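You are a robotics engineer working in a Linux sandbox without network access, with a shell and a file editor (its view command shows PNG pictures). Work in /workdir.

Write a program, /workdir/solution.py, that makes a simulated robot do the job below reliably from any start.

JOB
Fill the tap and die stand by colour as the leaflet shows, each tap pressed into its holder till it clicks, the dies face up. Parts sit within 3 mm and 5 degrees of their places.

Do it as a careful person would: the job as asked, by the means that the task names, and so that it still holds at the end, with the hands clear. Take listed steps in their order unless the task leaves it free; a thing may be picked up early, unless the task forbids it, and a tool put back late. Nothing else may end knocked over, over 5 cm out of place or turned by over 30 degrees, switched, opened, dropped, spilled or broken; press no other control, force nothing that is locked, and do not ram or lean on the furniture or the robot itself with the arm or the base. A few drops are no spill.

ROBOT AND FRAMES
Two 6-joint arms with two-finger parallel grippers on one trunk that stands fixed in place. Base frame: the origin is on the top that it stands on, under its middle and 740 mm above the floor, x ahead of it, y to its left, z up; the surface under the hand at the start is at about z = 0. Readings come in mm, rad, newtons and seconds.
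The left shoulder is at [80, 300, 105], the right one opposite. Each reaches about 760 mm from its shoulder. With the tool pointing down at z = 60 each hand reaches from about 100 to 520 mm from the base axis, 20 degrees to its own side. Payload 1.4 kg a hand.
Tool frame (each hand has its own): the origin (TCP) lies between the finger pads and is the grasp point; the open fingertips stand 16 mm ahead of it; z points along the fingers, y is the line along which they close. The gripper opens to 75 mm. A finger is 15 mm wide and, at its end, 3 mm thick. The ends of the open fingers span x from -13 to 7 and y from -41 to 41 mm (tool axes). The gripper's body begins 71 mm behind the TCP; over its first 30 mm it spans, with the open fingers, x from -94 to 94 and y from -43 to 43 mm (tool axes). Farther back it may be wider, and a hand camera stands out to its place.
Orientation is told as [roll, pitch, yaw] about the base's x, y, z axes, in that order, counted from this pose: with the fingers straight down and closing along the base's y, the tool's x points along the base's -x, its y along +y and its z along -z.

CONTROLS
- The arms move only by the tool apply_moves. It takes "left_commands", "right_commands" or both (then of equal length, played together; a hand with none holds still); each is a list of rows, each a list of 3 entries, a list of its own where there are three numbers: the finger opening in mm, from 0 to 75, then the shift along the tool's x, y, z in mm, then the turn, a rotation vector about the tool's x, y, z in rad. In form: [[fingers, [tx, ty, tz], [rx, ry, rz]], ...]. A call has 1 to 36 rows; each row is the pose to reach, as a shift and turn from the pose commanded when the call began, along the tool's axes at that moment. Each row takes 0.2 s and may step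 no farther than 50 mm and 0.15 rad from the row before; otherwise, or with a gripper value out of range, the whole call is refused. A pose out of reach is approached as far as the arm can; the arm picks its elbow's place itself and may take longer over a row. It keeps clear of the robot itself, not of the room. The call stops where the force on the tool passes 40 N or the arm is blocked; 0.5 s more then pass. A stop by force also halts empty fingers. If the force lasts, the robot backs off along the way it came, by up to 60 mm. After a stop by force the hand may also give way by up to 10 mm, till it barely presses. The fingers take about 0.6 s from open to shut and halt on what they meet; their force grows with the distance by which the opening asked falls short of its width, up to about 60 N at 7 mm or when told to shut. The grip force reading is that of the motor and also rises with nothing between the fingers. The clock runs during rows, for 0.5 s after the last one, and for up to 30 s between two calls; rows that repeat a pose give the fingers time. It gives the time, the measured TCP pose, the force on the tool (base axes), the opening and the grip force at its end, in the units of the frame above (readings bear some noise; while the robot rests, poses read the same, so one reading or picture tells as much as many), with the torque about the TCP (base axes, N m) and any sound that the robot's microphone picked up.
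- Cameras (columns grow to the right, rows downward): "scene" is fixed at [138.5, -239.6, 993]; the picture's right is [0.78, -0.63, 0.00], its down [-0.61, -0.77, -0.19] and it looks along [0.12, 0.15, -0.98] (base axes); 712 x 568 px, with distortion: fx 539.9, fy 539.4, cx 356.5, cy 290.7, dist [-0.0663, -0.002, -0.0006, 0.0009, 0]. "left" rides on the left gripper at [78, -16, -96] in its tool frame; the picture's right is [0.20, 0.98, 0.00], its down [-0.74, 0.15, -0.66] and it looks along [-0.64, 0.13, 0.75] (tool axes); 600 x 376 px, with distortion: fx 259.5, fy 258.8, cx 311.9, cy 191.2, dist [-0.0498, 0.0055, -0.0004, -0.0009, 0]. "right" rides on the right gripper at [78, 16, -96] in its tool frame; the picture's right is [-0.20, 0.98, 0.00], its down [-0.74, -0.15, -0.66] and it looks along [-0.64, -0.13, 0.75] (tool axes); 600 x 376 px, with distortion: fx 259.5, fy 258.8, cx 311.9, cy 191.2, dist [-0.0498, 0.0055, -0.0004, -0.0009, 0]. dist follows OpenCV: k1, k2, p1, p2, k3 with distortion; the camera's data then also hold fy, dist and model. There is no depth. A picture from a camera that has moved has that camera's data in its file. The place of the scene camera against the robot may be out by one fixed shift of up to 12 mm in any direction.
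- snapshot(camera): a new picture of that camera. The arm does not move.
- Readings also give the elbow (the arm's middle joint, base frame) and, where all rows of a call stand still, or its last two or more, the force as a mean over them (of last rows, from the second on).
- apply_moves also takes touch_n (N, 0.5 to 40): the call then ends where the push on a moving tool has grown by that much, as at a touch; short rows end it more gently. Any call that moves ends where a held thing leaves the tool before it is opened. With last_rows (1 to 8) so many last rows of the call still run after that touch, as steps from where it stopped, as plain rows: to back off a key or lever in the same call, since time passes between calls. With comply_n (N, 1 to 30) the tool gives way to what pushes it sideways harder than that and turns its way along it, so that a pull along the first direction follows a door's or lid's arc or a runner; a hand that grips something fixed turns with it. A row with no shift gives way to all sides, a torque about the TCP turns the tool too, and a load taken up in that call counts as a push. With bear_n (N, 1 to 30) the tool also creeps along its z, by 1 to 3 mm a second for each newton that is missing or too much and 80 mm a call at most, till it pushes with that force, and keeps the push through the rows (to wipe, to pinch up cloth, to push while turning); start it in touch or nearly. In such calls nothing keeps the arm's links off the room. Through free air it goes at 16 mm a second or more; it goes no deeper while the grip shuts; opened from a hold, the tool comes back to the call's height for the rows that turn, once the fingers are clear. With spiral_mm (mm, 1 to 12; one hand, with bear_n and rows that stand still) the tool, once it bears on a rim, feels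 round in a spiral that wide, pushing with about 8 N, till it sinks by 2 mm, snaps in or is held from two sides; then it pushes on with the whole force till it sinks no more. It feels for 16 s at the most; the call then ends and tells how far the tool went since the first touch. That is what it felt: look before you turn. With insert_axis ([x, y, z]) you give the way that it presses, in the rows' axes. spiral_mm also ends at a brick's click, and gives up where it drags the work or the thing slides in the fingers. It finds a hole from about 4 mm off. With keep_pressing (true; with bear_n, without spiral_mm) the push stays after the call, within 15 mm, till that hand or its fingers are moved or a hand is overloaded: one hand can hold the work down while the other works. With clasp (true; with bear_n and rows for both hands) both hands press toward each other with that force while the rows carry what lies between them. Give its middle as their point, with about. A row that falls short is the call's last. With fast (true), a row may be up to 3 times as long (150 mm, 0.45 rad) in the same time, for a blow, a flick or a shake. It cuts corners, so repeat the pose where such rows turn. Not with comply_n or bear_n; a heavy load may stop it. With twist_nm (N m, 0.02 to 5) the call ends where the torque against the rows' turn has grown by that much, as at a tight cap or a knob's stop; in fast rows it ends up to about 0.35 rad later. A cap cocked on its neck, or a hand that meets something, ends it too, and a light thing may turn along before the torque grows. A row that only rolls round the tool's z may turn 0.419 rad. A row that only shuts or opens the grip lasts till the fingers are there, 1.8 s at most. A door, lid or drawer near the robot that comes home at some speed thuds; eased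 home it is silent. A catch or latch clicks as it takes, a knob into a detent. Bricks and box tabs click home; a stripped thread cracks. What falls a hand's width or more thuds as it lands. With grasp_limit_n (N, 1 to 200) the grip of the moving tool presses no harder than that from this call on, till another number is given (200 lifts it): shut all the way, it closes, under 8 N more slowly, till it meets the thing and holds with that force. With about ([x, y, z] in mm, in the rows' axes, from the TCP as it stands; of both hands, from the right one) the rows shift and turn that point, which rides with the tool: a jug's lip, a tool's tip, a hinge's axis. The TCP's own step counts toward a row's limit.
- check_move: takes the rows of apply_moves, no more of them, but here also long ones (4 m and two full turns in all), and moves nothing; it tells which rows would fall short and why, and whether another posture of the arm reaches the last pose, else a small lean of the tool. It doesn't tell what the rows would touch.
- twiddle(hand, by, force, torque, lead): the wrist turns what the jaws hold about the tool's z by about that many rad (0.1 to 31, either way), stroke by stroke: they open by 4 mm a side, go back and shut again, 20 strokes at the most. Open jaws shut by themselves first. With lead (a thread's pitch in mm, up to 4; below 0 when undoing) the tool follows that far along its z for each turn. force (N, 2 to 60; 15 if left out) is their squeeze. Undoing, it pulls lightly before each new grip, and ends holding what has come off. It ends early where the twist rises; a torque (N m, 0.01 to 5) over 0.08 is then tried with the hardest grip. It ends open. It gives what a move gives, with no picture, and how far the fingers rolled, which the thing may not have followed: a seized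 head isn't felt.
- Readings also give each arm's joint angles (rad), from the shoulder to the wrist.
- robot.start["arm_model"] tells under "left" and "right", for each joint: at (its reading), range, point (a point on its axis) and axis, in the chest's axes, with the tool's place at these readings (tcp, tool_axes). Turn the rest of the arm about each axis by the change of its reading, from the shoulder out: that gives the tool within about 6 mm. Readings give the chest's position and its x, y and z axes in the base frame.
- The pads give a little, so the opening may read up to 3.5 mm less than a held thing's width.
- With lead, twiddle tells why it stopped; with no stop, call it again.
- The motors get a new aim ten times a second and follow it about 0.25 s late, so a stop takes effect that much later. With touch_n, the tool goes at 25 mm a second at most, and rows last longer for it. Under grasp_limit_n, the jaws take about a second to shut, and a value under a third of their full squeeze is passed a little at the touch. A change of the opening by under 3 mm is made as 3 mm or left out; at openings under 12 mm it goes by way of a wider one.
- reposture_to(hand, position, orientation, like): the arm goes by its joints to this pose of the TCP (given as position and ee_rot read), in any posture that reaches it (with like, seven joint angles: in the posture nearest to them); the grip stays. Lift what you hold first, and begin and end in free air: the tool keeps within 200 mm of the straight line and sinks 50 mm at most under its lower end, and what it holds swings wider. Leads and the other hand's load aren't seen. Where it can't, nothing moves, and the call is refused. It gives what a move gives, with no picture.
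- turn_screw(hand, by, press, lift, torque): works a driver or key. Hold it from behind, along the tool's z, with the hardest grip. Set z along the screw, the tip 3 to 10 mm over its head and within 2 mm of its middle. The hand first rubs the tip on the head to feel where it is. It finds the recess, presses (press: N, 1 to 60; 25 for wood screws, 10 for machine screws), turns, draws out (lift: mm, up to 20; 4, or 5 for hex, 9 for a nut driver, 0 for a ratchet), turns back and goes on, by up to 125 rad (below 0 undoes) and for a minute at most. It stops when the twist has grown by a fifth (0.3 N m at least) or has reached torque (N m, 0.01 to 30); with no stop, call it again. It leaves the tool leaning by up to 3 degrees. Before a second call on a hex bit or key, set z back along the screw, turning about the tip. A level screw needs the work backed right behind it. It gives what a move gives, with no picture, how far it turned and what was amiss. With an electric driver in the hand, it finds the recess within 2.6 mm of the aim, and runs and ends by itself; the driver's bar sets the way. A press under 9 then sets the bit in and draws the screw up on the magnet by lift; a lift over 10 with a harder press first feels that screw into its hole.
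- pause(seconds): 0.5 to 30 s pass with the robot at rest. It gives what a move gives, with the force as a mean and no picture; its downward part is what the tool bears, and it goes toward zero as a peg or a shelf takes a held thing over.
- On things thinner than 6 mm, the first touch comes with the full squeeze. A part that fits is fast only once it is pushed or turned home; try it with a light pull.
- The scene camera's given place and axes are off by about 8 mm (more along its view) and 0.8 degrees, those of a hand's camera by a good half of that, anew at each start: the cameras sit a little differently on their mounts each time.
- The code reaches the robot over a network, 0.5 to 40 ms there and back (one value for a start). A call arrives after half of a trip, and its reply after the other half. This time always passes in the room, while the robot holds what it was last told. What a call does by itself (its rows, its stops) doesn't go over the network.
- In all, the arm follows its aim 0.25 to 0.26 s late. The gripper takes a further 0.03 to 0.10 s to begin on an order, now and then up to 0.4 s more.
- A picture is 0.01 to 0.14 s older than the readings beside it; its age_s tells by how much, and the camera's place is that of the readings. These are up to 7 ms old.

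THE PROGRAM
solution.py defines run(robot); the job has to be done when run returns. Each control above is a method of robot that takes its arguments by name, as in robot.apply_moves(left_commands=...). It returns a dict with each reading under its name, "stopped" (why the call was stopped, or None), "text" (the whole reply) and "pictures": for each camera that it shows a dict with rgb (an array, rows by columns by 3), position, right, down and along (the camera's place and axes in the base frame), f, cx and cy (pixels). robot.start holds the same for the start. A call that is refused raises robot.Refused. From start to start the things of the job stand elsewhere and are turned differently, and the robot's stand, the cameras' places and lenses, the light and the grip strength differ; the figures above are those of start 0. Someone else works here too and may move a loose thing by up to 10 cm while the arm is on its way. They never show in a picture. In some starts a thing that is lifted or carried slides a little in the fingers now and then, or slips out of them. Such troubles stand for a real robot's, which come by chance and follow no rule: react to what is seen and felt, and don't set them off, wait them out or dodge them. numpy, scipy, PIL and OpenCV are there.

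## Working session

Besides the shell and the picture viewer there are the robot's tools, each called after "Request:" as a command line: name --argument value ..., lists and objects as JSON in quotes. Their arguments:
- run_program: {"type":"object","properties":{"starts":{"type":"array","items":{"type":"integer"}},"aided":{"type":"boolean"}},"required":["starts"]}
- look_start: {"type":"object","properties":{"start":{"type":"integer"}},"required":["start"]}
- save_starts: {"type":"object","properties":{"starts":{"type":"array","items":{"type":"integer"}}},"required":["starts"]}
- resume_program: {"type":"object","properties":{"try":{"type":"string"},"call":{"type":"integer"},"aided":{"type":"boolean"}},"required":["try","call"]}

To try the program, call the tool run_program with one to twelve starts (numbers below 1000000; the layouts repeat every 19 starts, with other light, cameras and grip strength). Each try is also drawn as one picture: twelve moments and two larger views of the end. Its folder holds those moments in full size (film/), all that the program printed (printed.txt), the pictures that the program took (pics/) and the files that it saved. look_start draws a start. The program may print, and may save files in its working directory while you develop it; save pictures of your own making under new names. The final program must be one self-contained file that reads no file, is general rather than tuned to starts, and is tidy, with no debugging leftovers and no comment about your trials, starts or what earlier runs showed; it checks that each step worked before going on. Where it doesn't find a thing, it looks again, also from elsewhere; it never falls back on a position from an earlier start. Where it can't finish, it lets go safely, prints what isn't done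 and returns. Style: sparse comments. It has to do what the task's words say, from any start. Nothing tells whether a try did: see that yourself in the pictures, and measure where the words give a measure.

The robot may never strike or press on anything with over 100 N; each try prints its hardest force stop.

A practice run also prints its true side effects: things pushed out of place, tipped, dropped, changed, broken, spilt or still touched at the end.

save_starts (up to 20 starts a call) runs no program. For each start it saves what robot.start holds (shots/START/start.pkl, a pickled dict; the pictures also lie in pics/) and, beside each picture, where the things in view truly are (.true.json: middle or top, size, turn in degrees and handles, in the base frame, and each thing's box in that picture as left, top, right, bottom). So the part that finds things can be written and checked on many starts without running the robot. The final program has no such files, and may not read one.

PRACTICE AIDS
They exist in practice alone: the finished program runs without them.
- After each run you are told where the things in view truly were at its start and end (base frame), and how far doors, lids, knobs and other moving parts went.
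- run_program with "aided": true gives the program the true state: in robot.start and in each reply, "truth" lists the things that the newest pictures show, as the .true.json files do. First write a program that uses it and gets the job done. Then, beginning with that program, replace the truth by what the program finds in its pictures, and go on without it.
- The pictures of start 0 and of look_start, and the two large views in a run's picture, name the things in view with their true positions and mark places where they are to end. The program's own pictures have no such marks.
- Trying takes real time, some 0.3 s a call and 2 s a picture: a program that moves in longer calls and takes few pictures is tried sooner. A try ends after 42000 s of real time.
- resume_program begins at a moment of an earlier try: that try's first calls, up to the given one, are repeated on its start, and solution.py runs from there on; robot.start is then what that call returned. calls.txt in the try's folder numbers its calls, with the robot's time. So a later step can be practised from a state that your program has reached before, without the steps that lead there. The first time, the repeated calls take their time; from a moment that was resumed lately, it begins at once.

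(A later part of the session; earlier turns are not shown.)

```bash
cd /workdir && ls && ls dev src runs 2>/dev/null | head -150 && wc -l src/*.py && cat dev/mk.sh dev/ed.py dev/e10.py dev/rec.py
```

```text
dev
pics
runs
shots
solution.py
src
start0
tmp
dev:
arm1.py
cam0.py
e1.py
e10.py
e11.py
e12.py
e13.py
e14.py
e2.py
e3.py
e4.py
e5.py
e6.py
e7.py
e8.py
e9.py
ed.py
kin0.py
lib.py
mk.sh
n.sh
rec.py
shapefit.py
smoke.py
sum.py
sv.py
t1.py
t10.py
t11.py
t12.py
t13.py
t14.py
t15.py
t16.py
t17.py
t18.py
t19.py
t2.py
t20.py
t21.py
t22.py
t23.py
t24.py
t25.py
t26.py
t27.py
t28.py
t3.py
t30.py
t31.py
t32.py
t33.py
t34.py
t35.py
t36.py
t37.py
t38.py
t39.py
t4.py
t40.py
t41.py
t42.py
t43.py
t5.py
t50.py
t51.py
t52.py
t53.py
t54.py
t55.py
t56.py
t57.py
t58.py
t59.py
t6.py
t60.py
t61.py
t62.py
t63.py
t64.py
t65.py
t66.py
t67.py
t68.py
t69.py
t7.py
t70.py
t71.py
t72.py
t8.py
t9.py

runs:
002_start16
003_start3
004_start22
004_start3
006_start41
007_start5
008_start7
009_start101
009_start102
009_start105
009_start112
009_start95
009_start96
010_start95
011_start95
012_start95
012_start96
013_start95
014_start200
014_start201
014_start202
014_start203
015_start200
015_start201
015_start202
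015_start203
016_start210
016_start211
016_start212
016_start213
016_start214
016_start215
016_start216
016_start217
016_start218
016_start223
016_start224
016_start226
017_start230
017_start234
017_start239
017_start245
018_start253
018_start257
018_start258
018_start264
019_start258
020_start258
021_start286
021_start288
021_start289
021_start290
022_start292
022_start293
022_start294
022_start299
   177 src/a_geom.py
   511 src/b_vision.py
   355 src/c_arm.py
    65 src/d_space.py
   291 src/e_bench.py
   254 src/f_plan.py
   519 src/g_job.py
  2172 total
#!/bin/sh
cd /workdir; cat src/[a-z]_*.py "$@" > solution.py; python3 -c "import ast;ast.parse(open('solution.py').read())"; wc -l solution.py
def sub(f,a,b,n=1):
    s=open(f).read(); assert s.count(a)>=1,(f,a)
    if n==1: assert s.count(a)==1,(f,a,s.count(a))
    open(f,'w').write(s.replace(a,b))
def cut(f,a,b,new):
    s=open(f).read(); i=s.index(a); j=s.index(b,i) if b else len(s)
    open(f,'w').write(s[:i]+new+s[j:])
A,B,C,D,E,F,G=['/workdir/src/'+n+'.py' for n in 'a_geom b_vision c_arm d_space e_bench f_plan g_job'.split()]


_run = run
def run(robot):
    global REC
    REC = Recorder(robot)
    try: _run(REC)
    except Exception: say(traceback.format_exc()); print(traceback.format_exc()[-400:])
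    finish()


import pickle, time, traceback
np.set_printoptions(precision=1, suppress=True, linewidth=200)
class Recorder:
    def __init__(s, robot):
        s.robot, s.start, s.Refused, s.log = robot, robot.start, robot.Refused, [('start', {}, robot.start)]
    def __getattr__(s, name):
        def call(**kw):
            r = getattr(s.robot, name)(**kw); s.log.append((name, kw, r)); return r
        return call
    def dump(s):
        pickle.dump(s.log, open('log.pkl', 'wb'))
REC = None; SHOWN = []; NOTES = []; T0 = time.time()
def say(*a):
    NOTES.append('%4d ' % (len(REC.log) - 1 if REC else 0) + ' '.join(str(round(x, 2) if isinstance(x, float) else x) for x in a))
def describe(G):
    return '(yaw %d tilt %d)' % (np.degrees(np.arctan2(-G[0, 1], G[1, 1])), round(np.degrees(np.arctan2(-G[2, 0], -G[2, 2]))))
def truth(shape):
    c, k = shape.name.split(); name = c + {'die': ' banded die', 'holder': ' tap holder', 'tap': ' ringed tap'}[k]
    for t in REC.log[-1][2].get('truth') or []:
        if t['name'] == name: say('  TRUE', name, t['centre'], 'tilt', t['tilt'], t['foot_top_z'])
def remark(r):
    ex = [l for l in r.get('text', '').split('\n') if not l.startswith(('left_', 'right_', 'chest', 'clock', 'head')) and 'joints allow' not in l and l.strip()]
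    if REC and len(REC.log) > 1 and (ex or r.get('stopped')): say('REMARK', r.get('stopped'), ex)
def compare(shape, T, rim):
    tr = {t['name']: t for t in REC.log[-1][2].get('truth') or []}
    c, k = shape.name.split()
    if k == 'tap' and c + ' ringed tap' in tr and c + ' tap holder' in tr:
        say('  ERR', np.array(tr[c + ' ringed tap']['centre']) - tr[c + ' tap holder']['centre'] - UP * 23 - (at(T, UP * shape.height / 2) - rim))
    name = c + {'die': ' banded die', 'holder': ' tap holder'}.get(k, '')
    if name in tr: say('  ERR', np.array(tr[name]['centre']) - at(T, UP * shape.height / 2), 'rim', rim)
def show(view, items, tag):
    SHOWN.append((len(REC.log) - 1, tag, view.T.copy(), [(s.name, T.copy()) for s, T in items]))
def finish():
    REC.dump(); pickle.dump(SHOWN, open('shown.pkl', 'wb')); open('notes.txt', 'w').write('\n'.join(NOTES) + '\n')
    print('real time %.0f' % (time.time() - T0))
class _P(pickle.Pickler):
    def persistent_id(s, o):
        if isinstance(o, type) and globals().get(o.__name__) is o and o.__module__ == Job.__module__: return o.__name__
        if type(o).__name__ == 'Recorder': return 'REC'
class _U(pickle.Unpickler):
    def persistent_load(s, n): return globals()[n]
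def save_state(job, folder='.'):
    job.bench.views = None; field, job.bench.ground.field = job.bench.ground.field, None
    _P(open('%s/state_%d.pkl' % (folder, len(REC.log) - 1), 'wb')).dump(job)
    job.bench.ground.field = field
def load_state(path):
    job = _U(open(path, 'rb')).load()
    for a in job.bench.arms: a.came_by = a.q[None]
    return job
```

```bash
cd /workdir && cat src/g_job.py
```

```text
# ---------------------------------------------------------------- the job

class Job:
    # Aims at a seat, ahead of and beside the camera's view, to be tried in turn.
    OFFSETS = ((0, 0), (0, 0), (-1.5, 0), (1.5, 0), (0, 1.5), (0, -1.5), (-3, 0), (3, 0))

    def __init__(self, robot):
        self.bench = Bench(robot)
        self.planner = Planner(self.bench)
        self.arm = self.held = self.witness = None
        self.done, self.clicked, self.aims = set(), set(), dict.fromkeys(self.bench.shapes, 0)

    def other(self, arm):
        return self.bench.arms[arm is self.bench.arms[0]]

    def travel(self, arm, T):
        goal = arm.chain.ik(T)
        corners = None if goal is None else self.planner.route(arm, goal, arm.gap, self.held if arm is self.arm else None)
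        if corners is None:
            raise Snag("no clear way")
        arm.run(corners)

    def park(self, arm):
        if norm(arm.parking[:3, 3] - arm.T[:3, 3]) > 30:
            with contextlib.suppress(Snag):
                self.travel(arm, arm.parking)

    def visit(self, arm, poses):
        """Takes an empty hand to the first of some poses that it can get to."""
        for T in itertools.islice(poses, 3):
            corners = self.planner.route(arm, arm.chain.ik(T), 75)
            if corners is not None:
                arm.opening = 75
                arm.run(corners)
                return True
        return False

    # ------------------------------------------------------------ seeing

    def spot(self, arm, shape, reach):
        """Where a hand's camera sees a part that should be at its known place."""
        bench = self.bench
        view, T = bench.look(arm), bench.things[shape].T
        fit = bench.match(view, shape, T, reach, bench.leeway(shape, T))
        say("  spot", round(fit.support, 2), round(fit.count), fit.T[:3, 3] - T[:3, 3])  #D
        show(view, [(shape, fit.T)], "spot")  #D
        if not bench.sure(fit):
            return None
        if norm(fit.T[:2, 3] - T[:2, 3]) > 5:
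            bench.things[shape] = Thing(shape, shifted(fit.T, UP * (T[2, 3] - fit.T[2, 3])))
        return fit.T

    def glance(self, point, turns=(0, 20, -20, 45, -45), distances=(270, 330), far_arm=False):
        """A picture of a point from above, as a list that is empty where no hand gets to see it."""
        for arm in sorted(self.bench.arms, key=lambda arm: norm(point[:2] - arm.chain.base))[far_arm:]:
            self.park(self.other(arm))
            if self.visit(arm, self.planner.vantages(arm, point, (65, 55, 75, 45), distances, turns)):
                return [self.bench.look(arm)]
        return []

    def search(self, shape):
        """Looks for a part round the place where it was last, then over the whole bench; any sign of it gets a closer look."""
        bench, views, checked = self.bench, [], []
        near = bench.last_seen.get(shape, bench.stand.T[:3, 3]) * (1, 1, 0)
        grid = np.mgrid[90:600:160, -600:450:170, 0:1].reshape(3, -1).T.astype(float)
        points = sorted(grid[bench.ground.near_bare(grid)], key=lambda p: norm(p - near))
        for i, (point, far_arm) in enumerate([(near, False), (near, True)] + [(p, far) for far in (False, True) for p in points]):
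            new = self.glance(point, far_arm=far_arm) + ([bench.picture()] if i % 4 == 1 else [])
            views = (views + new)[-3:]
            merit, T = bench.locate(views, shape) if new else (0, None)
            if merit > 0.12 and sum(norm(T[:2, 3] - p) < 15 for p in checked) < 2:
                mark = at(T, UP * shape.mark)
                close = [view for turns in ((40, 25, 55, 10), (-40, -25, -55, -10), (0, 12, -12)) for view in self.glance(mark, turns, (200, 250, 310))]
                checked.append(T[:2, 3])
                merit, T = bench.locate(close, shape, mark) if close else (0, None)
                if merit > 0.2:
                    self.note(shape, bench.rested(shape, bench.refine(close, shape, T)), close + views)
                    return True
        return False

    def note(self, shape, T, views):
        """Takes in where a lost part is: it may be in its place after all, or have moved along with the rack."""
        bench = self.bench
        say("  found", at(T, UP * shape.height / 2), round(angle(T[:3, 2], UP)))  #D
        truth(shape)  #D
        for view in views[:3]: show(view, [(shape, T)], "found")  #D
        bench.things[shape] = thing = Thing(shape, T)
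        if upright(T) and norm((T - bench.home(shape))[:3, 3]) < 2.5 and (shape in self.clicked or not isinstance(shape, Tap)):
            self.verify(views[0].source, shape)
        elif upright(T) and isinstance(shape, Tap) and not bench.on_stand(T[:3, 3]):
            bench.find_rack(views, [tap for tap in bench.shapes[8:] if tap in bench.things and not bench.on_stand(bench.things[tap].T[:3, 3])])
        bench.things.setdefault(shape, thing)

    def in_hand(self, view):
        """The held part's pose; it can only shift and turn in the plane of the pads."""
        arm, (shape, held) = self.arm, self.held
        G = arm.T @ pose(None, PAD)

        def fit(T, shift, turn):
            S = np.kron(np.eye(2), T[:3, :3].T) @ rigid_sensitivity(G, T[:3, 3])
            # A holder's black stub is left out, as it merges with the hole behind it.
            sleeve = [(Plinth, T @ flat(0, 0, -8))] * isinstance(shape, Holder)
            return Fit(view, shape, T, S @ np.diag(np.square([0.01, turn, 0.01, shift, 0.5, shift])) @ S.T, sleeve, (4, 3, 2))

        best = stayed = fit(arm.T @ held, 0.8, 0.012)
        if stayed.support < 0.87:
            # A tap's turn hardly shows from here; it is left to the other hand's camera.
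            turns, spread = ((0,), 0.025) if isinstance(shape, Tap) else ((0, 0.12, -0.12, 0.25, -0.25, 0.4, -0.4), 0.08)
            turned = (G @ pose(rot([0, turn, 0])) @ inv(G) @ arm.T @ held for turn in turns)
            shifts = disc(12, 1.0)[:, [0, 2, 1]] @ G[:3, :3].T
            slid = max((fit(best_shift(view, shape, T, shifts), 3, spread) for T in turned), key=lambda f: f.count * f.support)
            gain = 1.0 if slid.support > max(0.8, stayed.support + 0.08) else 1.15 if slid.support > 0.68 else 1.7
            if slid.count > gain * stayed.count + 3 and self.bench.sure(slid):
                best = slid
        D = inv(arm.T) @ best.T  #D
        say("  in hand" if best is stayed else "  SLID", round(best.support, 2), round(best.count), D[:3, 3] - held[:3, 3], rotvec(D[:3, :3] @ held[:3, :3].T) * 1e3)  #D
        if best is not stayed:
            self.held = shape, inv(arm.T) @ best.T
        return inv(arm.T) @ best.T if self.bench.sure(best) else held

    def sight_seat(self):
        """From one picture: the middle of the seat's rim, and the held part's pose."""
        bench, arm, shape = self.bench, self.arm, self.held[0]
        view = bench.look(arm, self.held)
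        held = self.in_hand(view)
        carried = [(shape, arm.T @ held)]
        fit = bench.match(view, bench.stand.shape, bench.stand.T, 0, [0.005] * 3 + [2, 2, 1.5], bench.others(None) + carried)
        stand = fit.T if fit.support > 0.6 and fit.count > 15 else bench.stand.T
        rim = at(stand, shape.place + UP * shape.depth)
        items = [(bench.stand.shape, stand)]  #D
        say("  stand", round(fit.support, 2), round(fit.count), rim - at(bench.stand.T, shape.place + UP * shape.depth))  #D
        if isinstance(shape, Tap):
            holder = bench.shapes[4 + shape.colour]
            seat = stand @ flat(*holder.place)
            fit = bench.match(view, holder, seat, 0, (0.01, 0.01, 0.01, 0.8, 0.8, 0.4), bench.others(holder) + carried)
            say("  holder", round(fit.support, 2), round(fit.count), at(fit.T, UP * holder.height) - rim)  #D
            seat = fit.T if bench.sure(fit) else seat
            items.append((holder, seat))  #D
            rim = at(seat, UP * holder.height)
            if self.witness:
                held = self.second_sight(holder, seat, held, view.eye)
        show(view, [(shape, arm.T @ held)] + items, "seat")  #D
        compare(shape, arm.T @ held, rim)  #D
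        return rim, held

    def second_sight(self, holder, seat, held, eye):
        """The other hand's camera tells what the carrying hand's cannot: how far away the tap is from it, and how it leans."""
        bench, shape, T = self.bench, self.held[0], self.arm.T @ held
        view = bench.picture(self.witness)
        fit = bench.match(view, holder, seat, 6, (0.003, 0.003, 0.003, 3, 3, 2), bench.others(holder) + [(shape, T)])
        say("  witness holder", round(fit.support, 2), round(fit.count), fit.T[:3, 3] - seat[:3, 3])  #D
        if not bench.sure(fit):
            return held
        view.T = shifted(view.T, seat[:3, 3] - fit.T[:3, 3])
        ring, others = UP * shape.ring, bench.others(shape)
        ray, across = unit(at(T, ring) - eye), self.arm.T[:3, 1]

        def turned(turn):
            start = pose(rot(across * turn), at(T, ring)) @ shifted(T, -at(T, ring))
            axes = start[:3, :3].T @ np.c_[ray, across]
            S = np.c_[np.r_[0, 0, 0, 3 * axes[:, 0]], 0.02 * np.r_[axes[:, 1], cross(ring, axes[:, 1])]]
            start = best_shift(view, shape, start, np.linspace(-9, 9, 19)[:, None] * ray, others)
            fit = Fit(view, shape, start, S @ S.T + np.diag(np.square([0.002] * 3 + [0.1, 0.1, 0.6])), others, (3, 2, 2))
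            return fit.support - 0.06 * bool(turn) - 0.1 * abs(turn), fit

        fit = max(map(turned, [0] + [s * turn for turn in np.arange(0.08, 0.4, 0.04) for s in (1, -1)]), key=lambda f: f[0])[1]
        say("  witness tap", round(fit.support, 2), round(fit.count), fit.T[:3, 3] - T[:3, 3], round(angle(fit.T[:3, 2], T[:3, 2]), 1))  #D
        show(view, [(shape, fit.T), (holder, seat)], "witness")  #D
        if fit.support < 0.5 or fit.count < 10:
            return held
        shift = ray * ((at(fit.T, ring) - at(T, ring)) @ ray)
        self.held = shape, inv(self.arm.T) @ shifted(fit.T, at(T, ring) + shift - at(fit.T, ring))
        return self.held[1]

    def seated(self, view, shape):
        """Whether a picture shows a part in its place; None where it cannot tell."""
        bench = self.bench
        fit = bench.match(view, bench.stand.shape, bench.stand.T, 0, [0.005] * 3 + [2, 2, 1.5])
        home = (fit.T if fit.support > 0.6 and fit.count > 15 else bench.stand.T) @ flat(*shape.place)
        lean = 0.05 if isinstance(shape, Die) else 0.015
        fit = bench.match(view, shape, home, 3, (lean, lean, 0.005, 1.5, 1.5, 1.5))
        aside, tilt = norm(cross(fit.T[:3, 3] - home[:3, 3], unit(view.eye - home[:3, 3]))), angle(fit.T[:3, 2], home[:3, 2])
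        say("  seated?", shape.name, round(fit.support, 2), round(fit.count), round(fit.shown, 2), round(aside, 1), round(tilt, 1))  #D
        show(view, [(shape, fit.T)], "seated")  #D
        if fit.shown < 0.3:
            return None
        return bool(fit.support > 0.45 and aside < (3 if isinstance(shape, Tap) else 2.2) and tilt < 3.2)

    def verify(self, arm, shape):
        """Whether a part sits in its place; a doubtful picture is outvoted by two others."""
        votes = [self.seated(self.bench.look(arm), shape)]
        for turns in ((0, 20, -20), (45, -45, 30, -30, 0)):
            if votes == [True] or votes.count(False) == 2:
                break
            middle = at(self.bench.home(shape), UP * shape.height / 2)
            if self.visit(arm, self.planner.vantages(arm, middle, (45, 55, 38), (180, 220, 270), turns)):
                votes.append(self.seated(self.bench.look(arm), shape))
        if votes.count(True) > votes.count(False):
            self.done.add(shape)
            self.bench.things[shape] = Thing(shape, self.bench.home(shape))
        else:
            self.done.discard(shape)
            self.bench.forget(shape)

    def inspect(self):
        """Looks the filled stand over, and goes close to any part that does not show in its place."""
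        bench, unseen = self.bench, set(self.done)
        arm = min(bench.arms, key=lambda arm: norm(bench.stand.T[:2, 3] - arm.chain.base))
        self.park(self.other(arm))
        for y in (70, -70):
            if self.visit(arm, self.planner.vantages(arm, at(bench.stand.T, (20, y, 40)), (42, 50, 58), (230, 270, 310))):
                view = bench.look(arm)
                unseen = {shape for shape in unseen if not self.seated(view, shape)}
        for shape in sorted(unseen, key=bench.shapes.index):
            self.verify(arm, shape)

    # ------------------------------------------------------------ handling

    def pick(self, shape, move):
        bench, arm = self.bench, move.arm
        self.park(self.other(arm))
        arm.opening = opening(shape)
        try:
            self.travel(arm, backed(move.grasp, Planner.APPROACH))
        except Snag:
            self.planner.failed.append(move.grasp)
            raise
        T = self.spot(arm, shape, 20)
        if T is None:
            bench.forget(shape)
            self.planner.failed.append(move.grasp)
        if T is None or norm((move.grasp @ move.held - T)[:2, 3]) > 8:
            raise Snag("the part is not where it was")
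        try:
            T = self.close_on(shape, move, T)
        except Snag:
            self.planner.failed.append(move.grasp)
            self.withdraw(arm, shape)
            raise
        held = inv(arm.T) @ T
        point = at(inv(held), PAD) * UP
        R = turn_onto(held[:3, 2], held[:3, 2] * (1, 0, 1)) @ held[:3, :3]
        self.arm, self.held = arm, (shape, pose(R, at(held, point) * (1, 0, 1) - R @ point))
        bench.forget(shape)
        view = bench.look(arm, self.held)
        self.held = shape, self.in_hand(view)
        show(view, [(shape, arm.T @ self.held[1])], "gripped")  #D
        arm.load, arm.clicked = (shape.weight, at(self.held[1], UP * shape.height / 2)), False
        arm.doubt = np.maximum(arm.doubt, 0.4)
        arm.slide(shifted(arm.T, UP * self.planner.lift(shape, T)), 8)

    def close_on(self, shape, move, T):
        """Brings the fingers round a part by sight and shuts them; gives the part's pose as last seen."""
        arm, planned = move.arm, move.grasp @ move.held

        def grasp():
            R = turn_onto(planned[:3, 2], T[:3, 2]) if lying(T) else np.eye(3)
            R = rot(UP * rotvec(R)[2]) @ move.grasp[:3, :3]
            return pose(R, shape.hold(T, np.arctan2(-R[2, 0], -R[2, 2])) - R @ PAD)

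        for turn, back in enumerate((14, 0, 0, 0)):
            if turn < 2:
                arm.slide(backed(grasp(), back))
            if not back:
                arm.settle(PAD, at(grasp(), PAD), 1.6, 1.3)
            seen = self.spot(arm, shape, 6)
            T = T if seen is None else seen
            miss = at(grasp(), PAD) - at(arm.T, PAD)
            say("  at grasp", miss)  #D
            if not back and norm(miss[:2]) < 2.6 + 0.4 * turn and abs(miss[2]) < 1.6 + 0.4 * turn:
                break
        else:
            raise Snag("the fingers do not get round the part")
        if lying(T) and at(grasp(), PAD)[2] < 10:
            arm.dip(PAD, at(grasp(), PAD)[2] - 3)
        arm.grip(0)
        say("  gap", arm.gap, arm.reply[arm.side + "_gripper_force"])  #D
        if not 2 * (shape.slim if lying(T) else shape.radius) - 4.5 < arm.gap < 2 * shape.radius + 2:
            raise Snag("the grasp missed")
        return T

    def withdraw(self, arm, shape):
        arm.follow([arm.q], free=False)
        arm.grip(opening(shape))
        arm.doubt = np.maximum(arm.doubt, 0.4)
        arm.slide(backed(arm.T, Planner.APPROACH))

    def put(self, target):
        """Carries the held part to a target and lets go; tells whether it should now be in its place."""
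        bench, arm, shape, home = self.bench, self.arm, self.held[0], False

        def placing():
            cost, G = self.planner.placing(arm, *self.held, target)
            if not np.isfinite(cost):
                raise Snag("no way to set the part down")
            return G

        self.travel(arm, shifted(placing(), UP * self.planner.lift(shape, target)))
        if bench.on_stand(target[:3, 3]):
            try:
                home = self.insert()
            except Snag:
                home = isinstance(shape, Tap) and arm.clicked
                if not home:
                    raise
        else:
            held = self.held[1]
            self.in_hand(bench.look(arm, self.held))
            if self.held[1] is not held:
                self.travel(arm, shifted(placing(), UP * Planner.HOVER))
            foot = self.held[1][:3, 3]
            arm.slide(shifted(arm.T, target[:3, 3] + 6 * UP - at(arm.T, foot)))
            for z in (2, 6):
                arm.dip(foot, target[2, 3] - z)
            target = shifted(target, (at(arm.T, foot) - target[:3, 3]) * (1, 1, 0))
        self.held = arm.load = None
        self.clicked = self.clicked | {shape} if arm.clicked else self.clicked - {shape}
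        bench.things[shape] = Thing(shape, target)
        self.withdraw(arm, shape)
        return home

    def levelled(self, held, p):
        """The tool's pose, turned as little as need be, that holds the part upright with its foot at p."""
        R = turn_onto(self.arm.T[:3, :3] @ held[:3, 2], UP) @ self.arm.T[:3, :3]
        return pose(R, p - R @ held[:3, 3])

    def align(self, offset):
        """Brings the part's foot just over its seat, by sight."""
        arm = self.arm
        for turn in range(6):
            rim, held = self.sight_seat()
            foot = held[:3, 3]
            along = arm.descent(foot)
            goal = rim + offset + 4.5 * along
            miss, tilt = goal - at(arm.T, foot), angle((arm.T @ held)[:3, 2], UP)
            aside = norm(miss - along * miss[2])
            say("  miss", miss - along * miss[2], miss[2], "tilt", round(tilt, 1))  #D
            if tilt > 6:
                raise Snag("the part has turned in the fingers")
            if aside < 0.6 + 0.2 * turn and abs(miss[2]) < 3.5 and tilt < 2.5:
                return rim, held
            if norm(miss) > 6 or tilt > 2:
                arm.slide(self.levelled(held, goal + UP))
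            arm.settle(foot, goal, 0.5, 2.5, along)
        raise Snag("the part cannot be brought over its seat")

    def call_witness(self):
        """Brings the other hand's camera to see the held tap from the side."""
        other, own = self.other(self.arm), unit((self.arm.T @ self.arm.mount)[:2, 2])
        poses = self.planner.vantages(other, self.bench.home(self.held[0])[:3, 3] + UP * 45, (38, 48, 30), (250, 300, 370, 450))
        if self.visit(other, (T for T in poses if abs(unit((T @ other.mount)[:2, 2]) @ own) < 0.8)):
            self.witness = other

    def dismiss_witness(self):
        self.witness = None
        self.park(self.other(self.arm))

    def insert(self):
        """Sets the held part into its seat; tells whether it is home, which a tap held aslant is not yet."""
        arm, shape = self.arm, self.held[0]
        ahead = unit((arm.T @ arm.mount)[:3, 2] * (1, 1, 0))
        for attempt in range(len(self.OFFSETS)):
            if isinstance(shape, Tap) and not self.witness:
                self.call_witness()
            forward, sideways = self.OFFSETS[self.aims[shape] % len(self.OFFSETS)]
            self.aims[shape] += 1
            rim, held = self.align((forward * ahead + sideways * cross(UP, ahead)) * (0.6 if isinstance(shape, Die) else 1))
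            foot = held[:3, 3]
            if isinstance(shape, Die):
                if self.nest(rim, held, attempt >= 2):
                    return True
            elif self.enter(rim, foot) and self.sink(rim, held):
                if isinstance(shape, Holder) or held[2, 2] > -0.8:
                    return isinstance(shape, Holder) or arm.clicked
                if self.click(foot):
                    return True
            arm.follow([arm.q], free=False)
            arm.slide(shifted(arm.T, UP * (rim[2] + 7 - at(arm.T, foot)[2])))
        raise Snag("the part does not go in")

    def nest(self, rim, held, anyway):
        """Lowers a die till it is felt to be in its pocket; where the fingertips would hide that, only till it touches."""
        arm, foot = self.arm, held[:3, 3]
        room = at(arm.T, PAD)[2] - toe(np.arctan2(-held[0, 2], -held[2, 2])) - at(arm.T, foot)[2]
        for z in (-5, -9, -12):
            arm.dip(foot, rim[2] + z)
            off = at(arm.T, foot) - rim
            say("  lower", z, off, room)  #D
            if off[2] < 1 and (anyway or room < 3.2) or z < -5 and off[2] < -2.2:
                return True
            if norm(off[:2]) > 3.5:
                break
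        return False

    def enter(self, rim, foot):
        """Lowers a holder or tap, and tells whether it went past the rim."""
        arm = self.arm
        for z in (-5, -9, -12):
            arm.dip(foot, rim[2] + z)
            say("  lower", z, at(arm.T, foot) - rim)  #D
            if z < -5 and at(arm.T, foot)[2] < rim[2] - 4.5:
                return True
        arm.press(foot, 0, 7)
        say("  nudge", at(arm.T, foot) - rim)  #D
        return at(arm.T, foot)[2] < rim[2] - 5.5

    def sink(self, rim, held):
        """Leads a holder or tap down its hole, and tells whether it got deep enough."""
        arm, foot = self.arm, held[:3, 3]
        self.dismiss_witness()
        for depth in (12, 19, 24, 24):
            arm.slide(self.levelled(held, rim - UP * depth), 4, free=False)
            say("  sink", depth, at(arm.T, foot) - rim, arm.reply[arm.side + "_force"], arm.clicked)  #D
            if depth > 20 and at(arm.T, foot)[2] < rim[2] - 16:
                return True
        return arm.clicked

    def click(self, point):
        """Presses ever harder until the tap is heard to click."""
        arm, force = self.arm, 0
        while force < 36 and not arm.clicked:
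            arm.press(point, force, max(force + 4.4, 10))
            force = max(force + 4.4, 10)
            say("  press", force, at(arm.T, point), arm.reply[arm.side + "_force"], arm.clicked)  #D
        if force:
            arm.press(point, force, 0)
        self.in_hand(self.bench.picture(arm))  #D
        return arm.clicked

    # ------------------------------------------------------------ the order of work

    def recover(self):
        """Notes a part that has slipped out, or lifts a held one out of contact."""
        arm = self.arm
        if self.held and arm.gap < 3:
            self.bench.last_seen[self.held[0]] = at(arm.T, self.held[1][:3, 3])
            self.held = self.witness = arm.load = None
        elif self.held:
            self.dismiss_witness()
            with contextlib.suppress(Snag):
                arm.slide(shifted(arm.T, UP * np.clip(70 - at(arm.T, self.held[1][:3, 3])[2], 0, 25)), 8)

    def abandon(self):
        """Lowers the held part straight down and lets go of it."""
        arm, (shape, held) = self.arm, self.held
        with contextlib.suppress(Snag):
            T = arm.T @ held
            arm.slide(shifted(arm.T, UP * min(Stand.height * self.bench.on_stand(T[:3, 3]) - shape.lowest(T), 0)), 6, free=False)
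        self.bench.last_seen[shape] = at(arm.T, held[:3, 3])
        self.held = self.witness = arm.load = None
        with contextlib.suppress(Snag):
            self.withdraw(arm, shape)

    def fill(self, shape, dearest):
        """Brings one part to its place in as many moves as it takes, unless the next move costs too much."""
        bench, move, target, snags = self.bench, None, None, 0
        for attempt in itertools.count():
            try:
                if not self.held:
                    if shape not in bench.things and not self.search(shape) or shape in self.done or attempt > 12:
                        return
                    bench.explain()
                    move = self.planner.choose(shape)
                    if move.cost >= dearest:
                        return
                    say(shape.name, move.arm.side, describe(move.grasp), round(move.cost, 1), move.target[:3, 3])  #D
                    target, snags = move.target, 0
                    self.pick(shape, move)
                elif snags > 2:
                    target = self.planner.spare(self.arm, *self.held) if snags < 5 else None
                if target is None:
                    self.planner.failed.append(move.grasp)
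                    self.abandon()
                elif self.put(target):
                    truth(shape)  #D
                    self.verify(self.arm, shape)
            except Snag as snag:
                say("SNAG", snag)  #D
                truth(shape)  #D
                snags += 1
                self.recover()
            if attempt > 20 and not self.held:
                return

    def work(self):
        bench = self.bench
        if not any(bench.survey() for _ in range(2)):
            return
        dies, holders, taps = bench.shapes[:4], bench.shapes[4:8], bench.shapes[8:]
        for _ in range(2):
            # Awkward parts wait till their neighbours of the same step are out of the way.
            for shapes, dearest in itertools.product((dies, holders, taps), (12, np.inf)):
                for shape in shapes:
                    if shape not in self.done and (shape not in taps or holders[shape.colour] in self.done):
                        save_state(self)  #D
                        self.fill(shape, dearest)
            self.inspect()
            if len(self.done) == len(bench.shapes):
                return

    def finish(self):
        """Lets go of anything still held, and takes both hands clear."""
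        if self.held:
            self.abandon()
        for arm in self.bench.arms * 2 if self.bench.stand else ():
            self.park(arm)
        left = [shape.name for shape in self.bench.shapes if shape not in self.done]
        print("Not done: " + ", ".join(left) if left else "All dies, holders and taps are in place.")


def run(robot):
    job = Job(robot)
    try:
        with contextlib.suppress(Snag):
            job.work()
    finally:
        job.finish()
```

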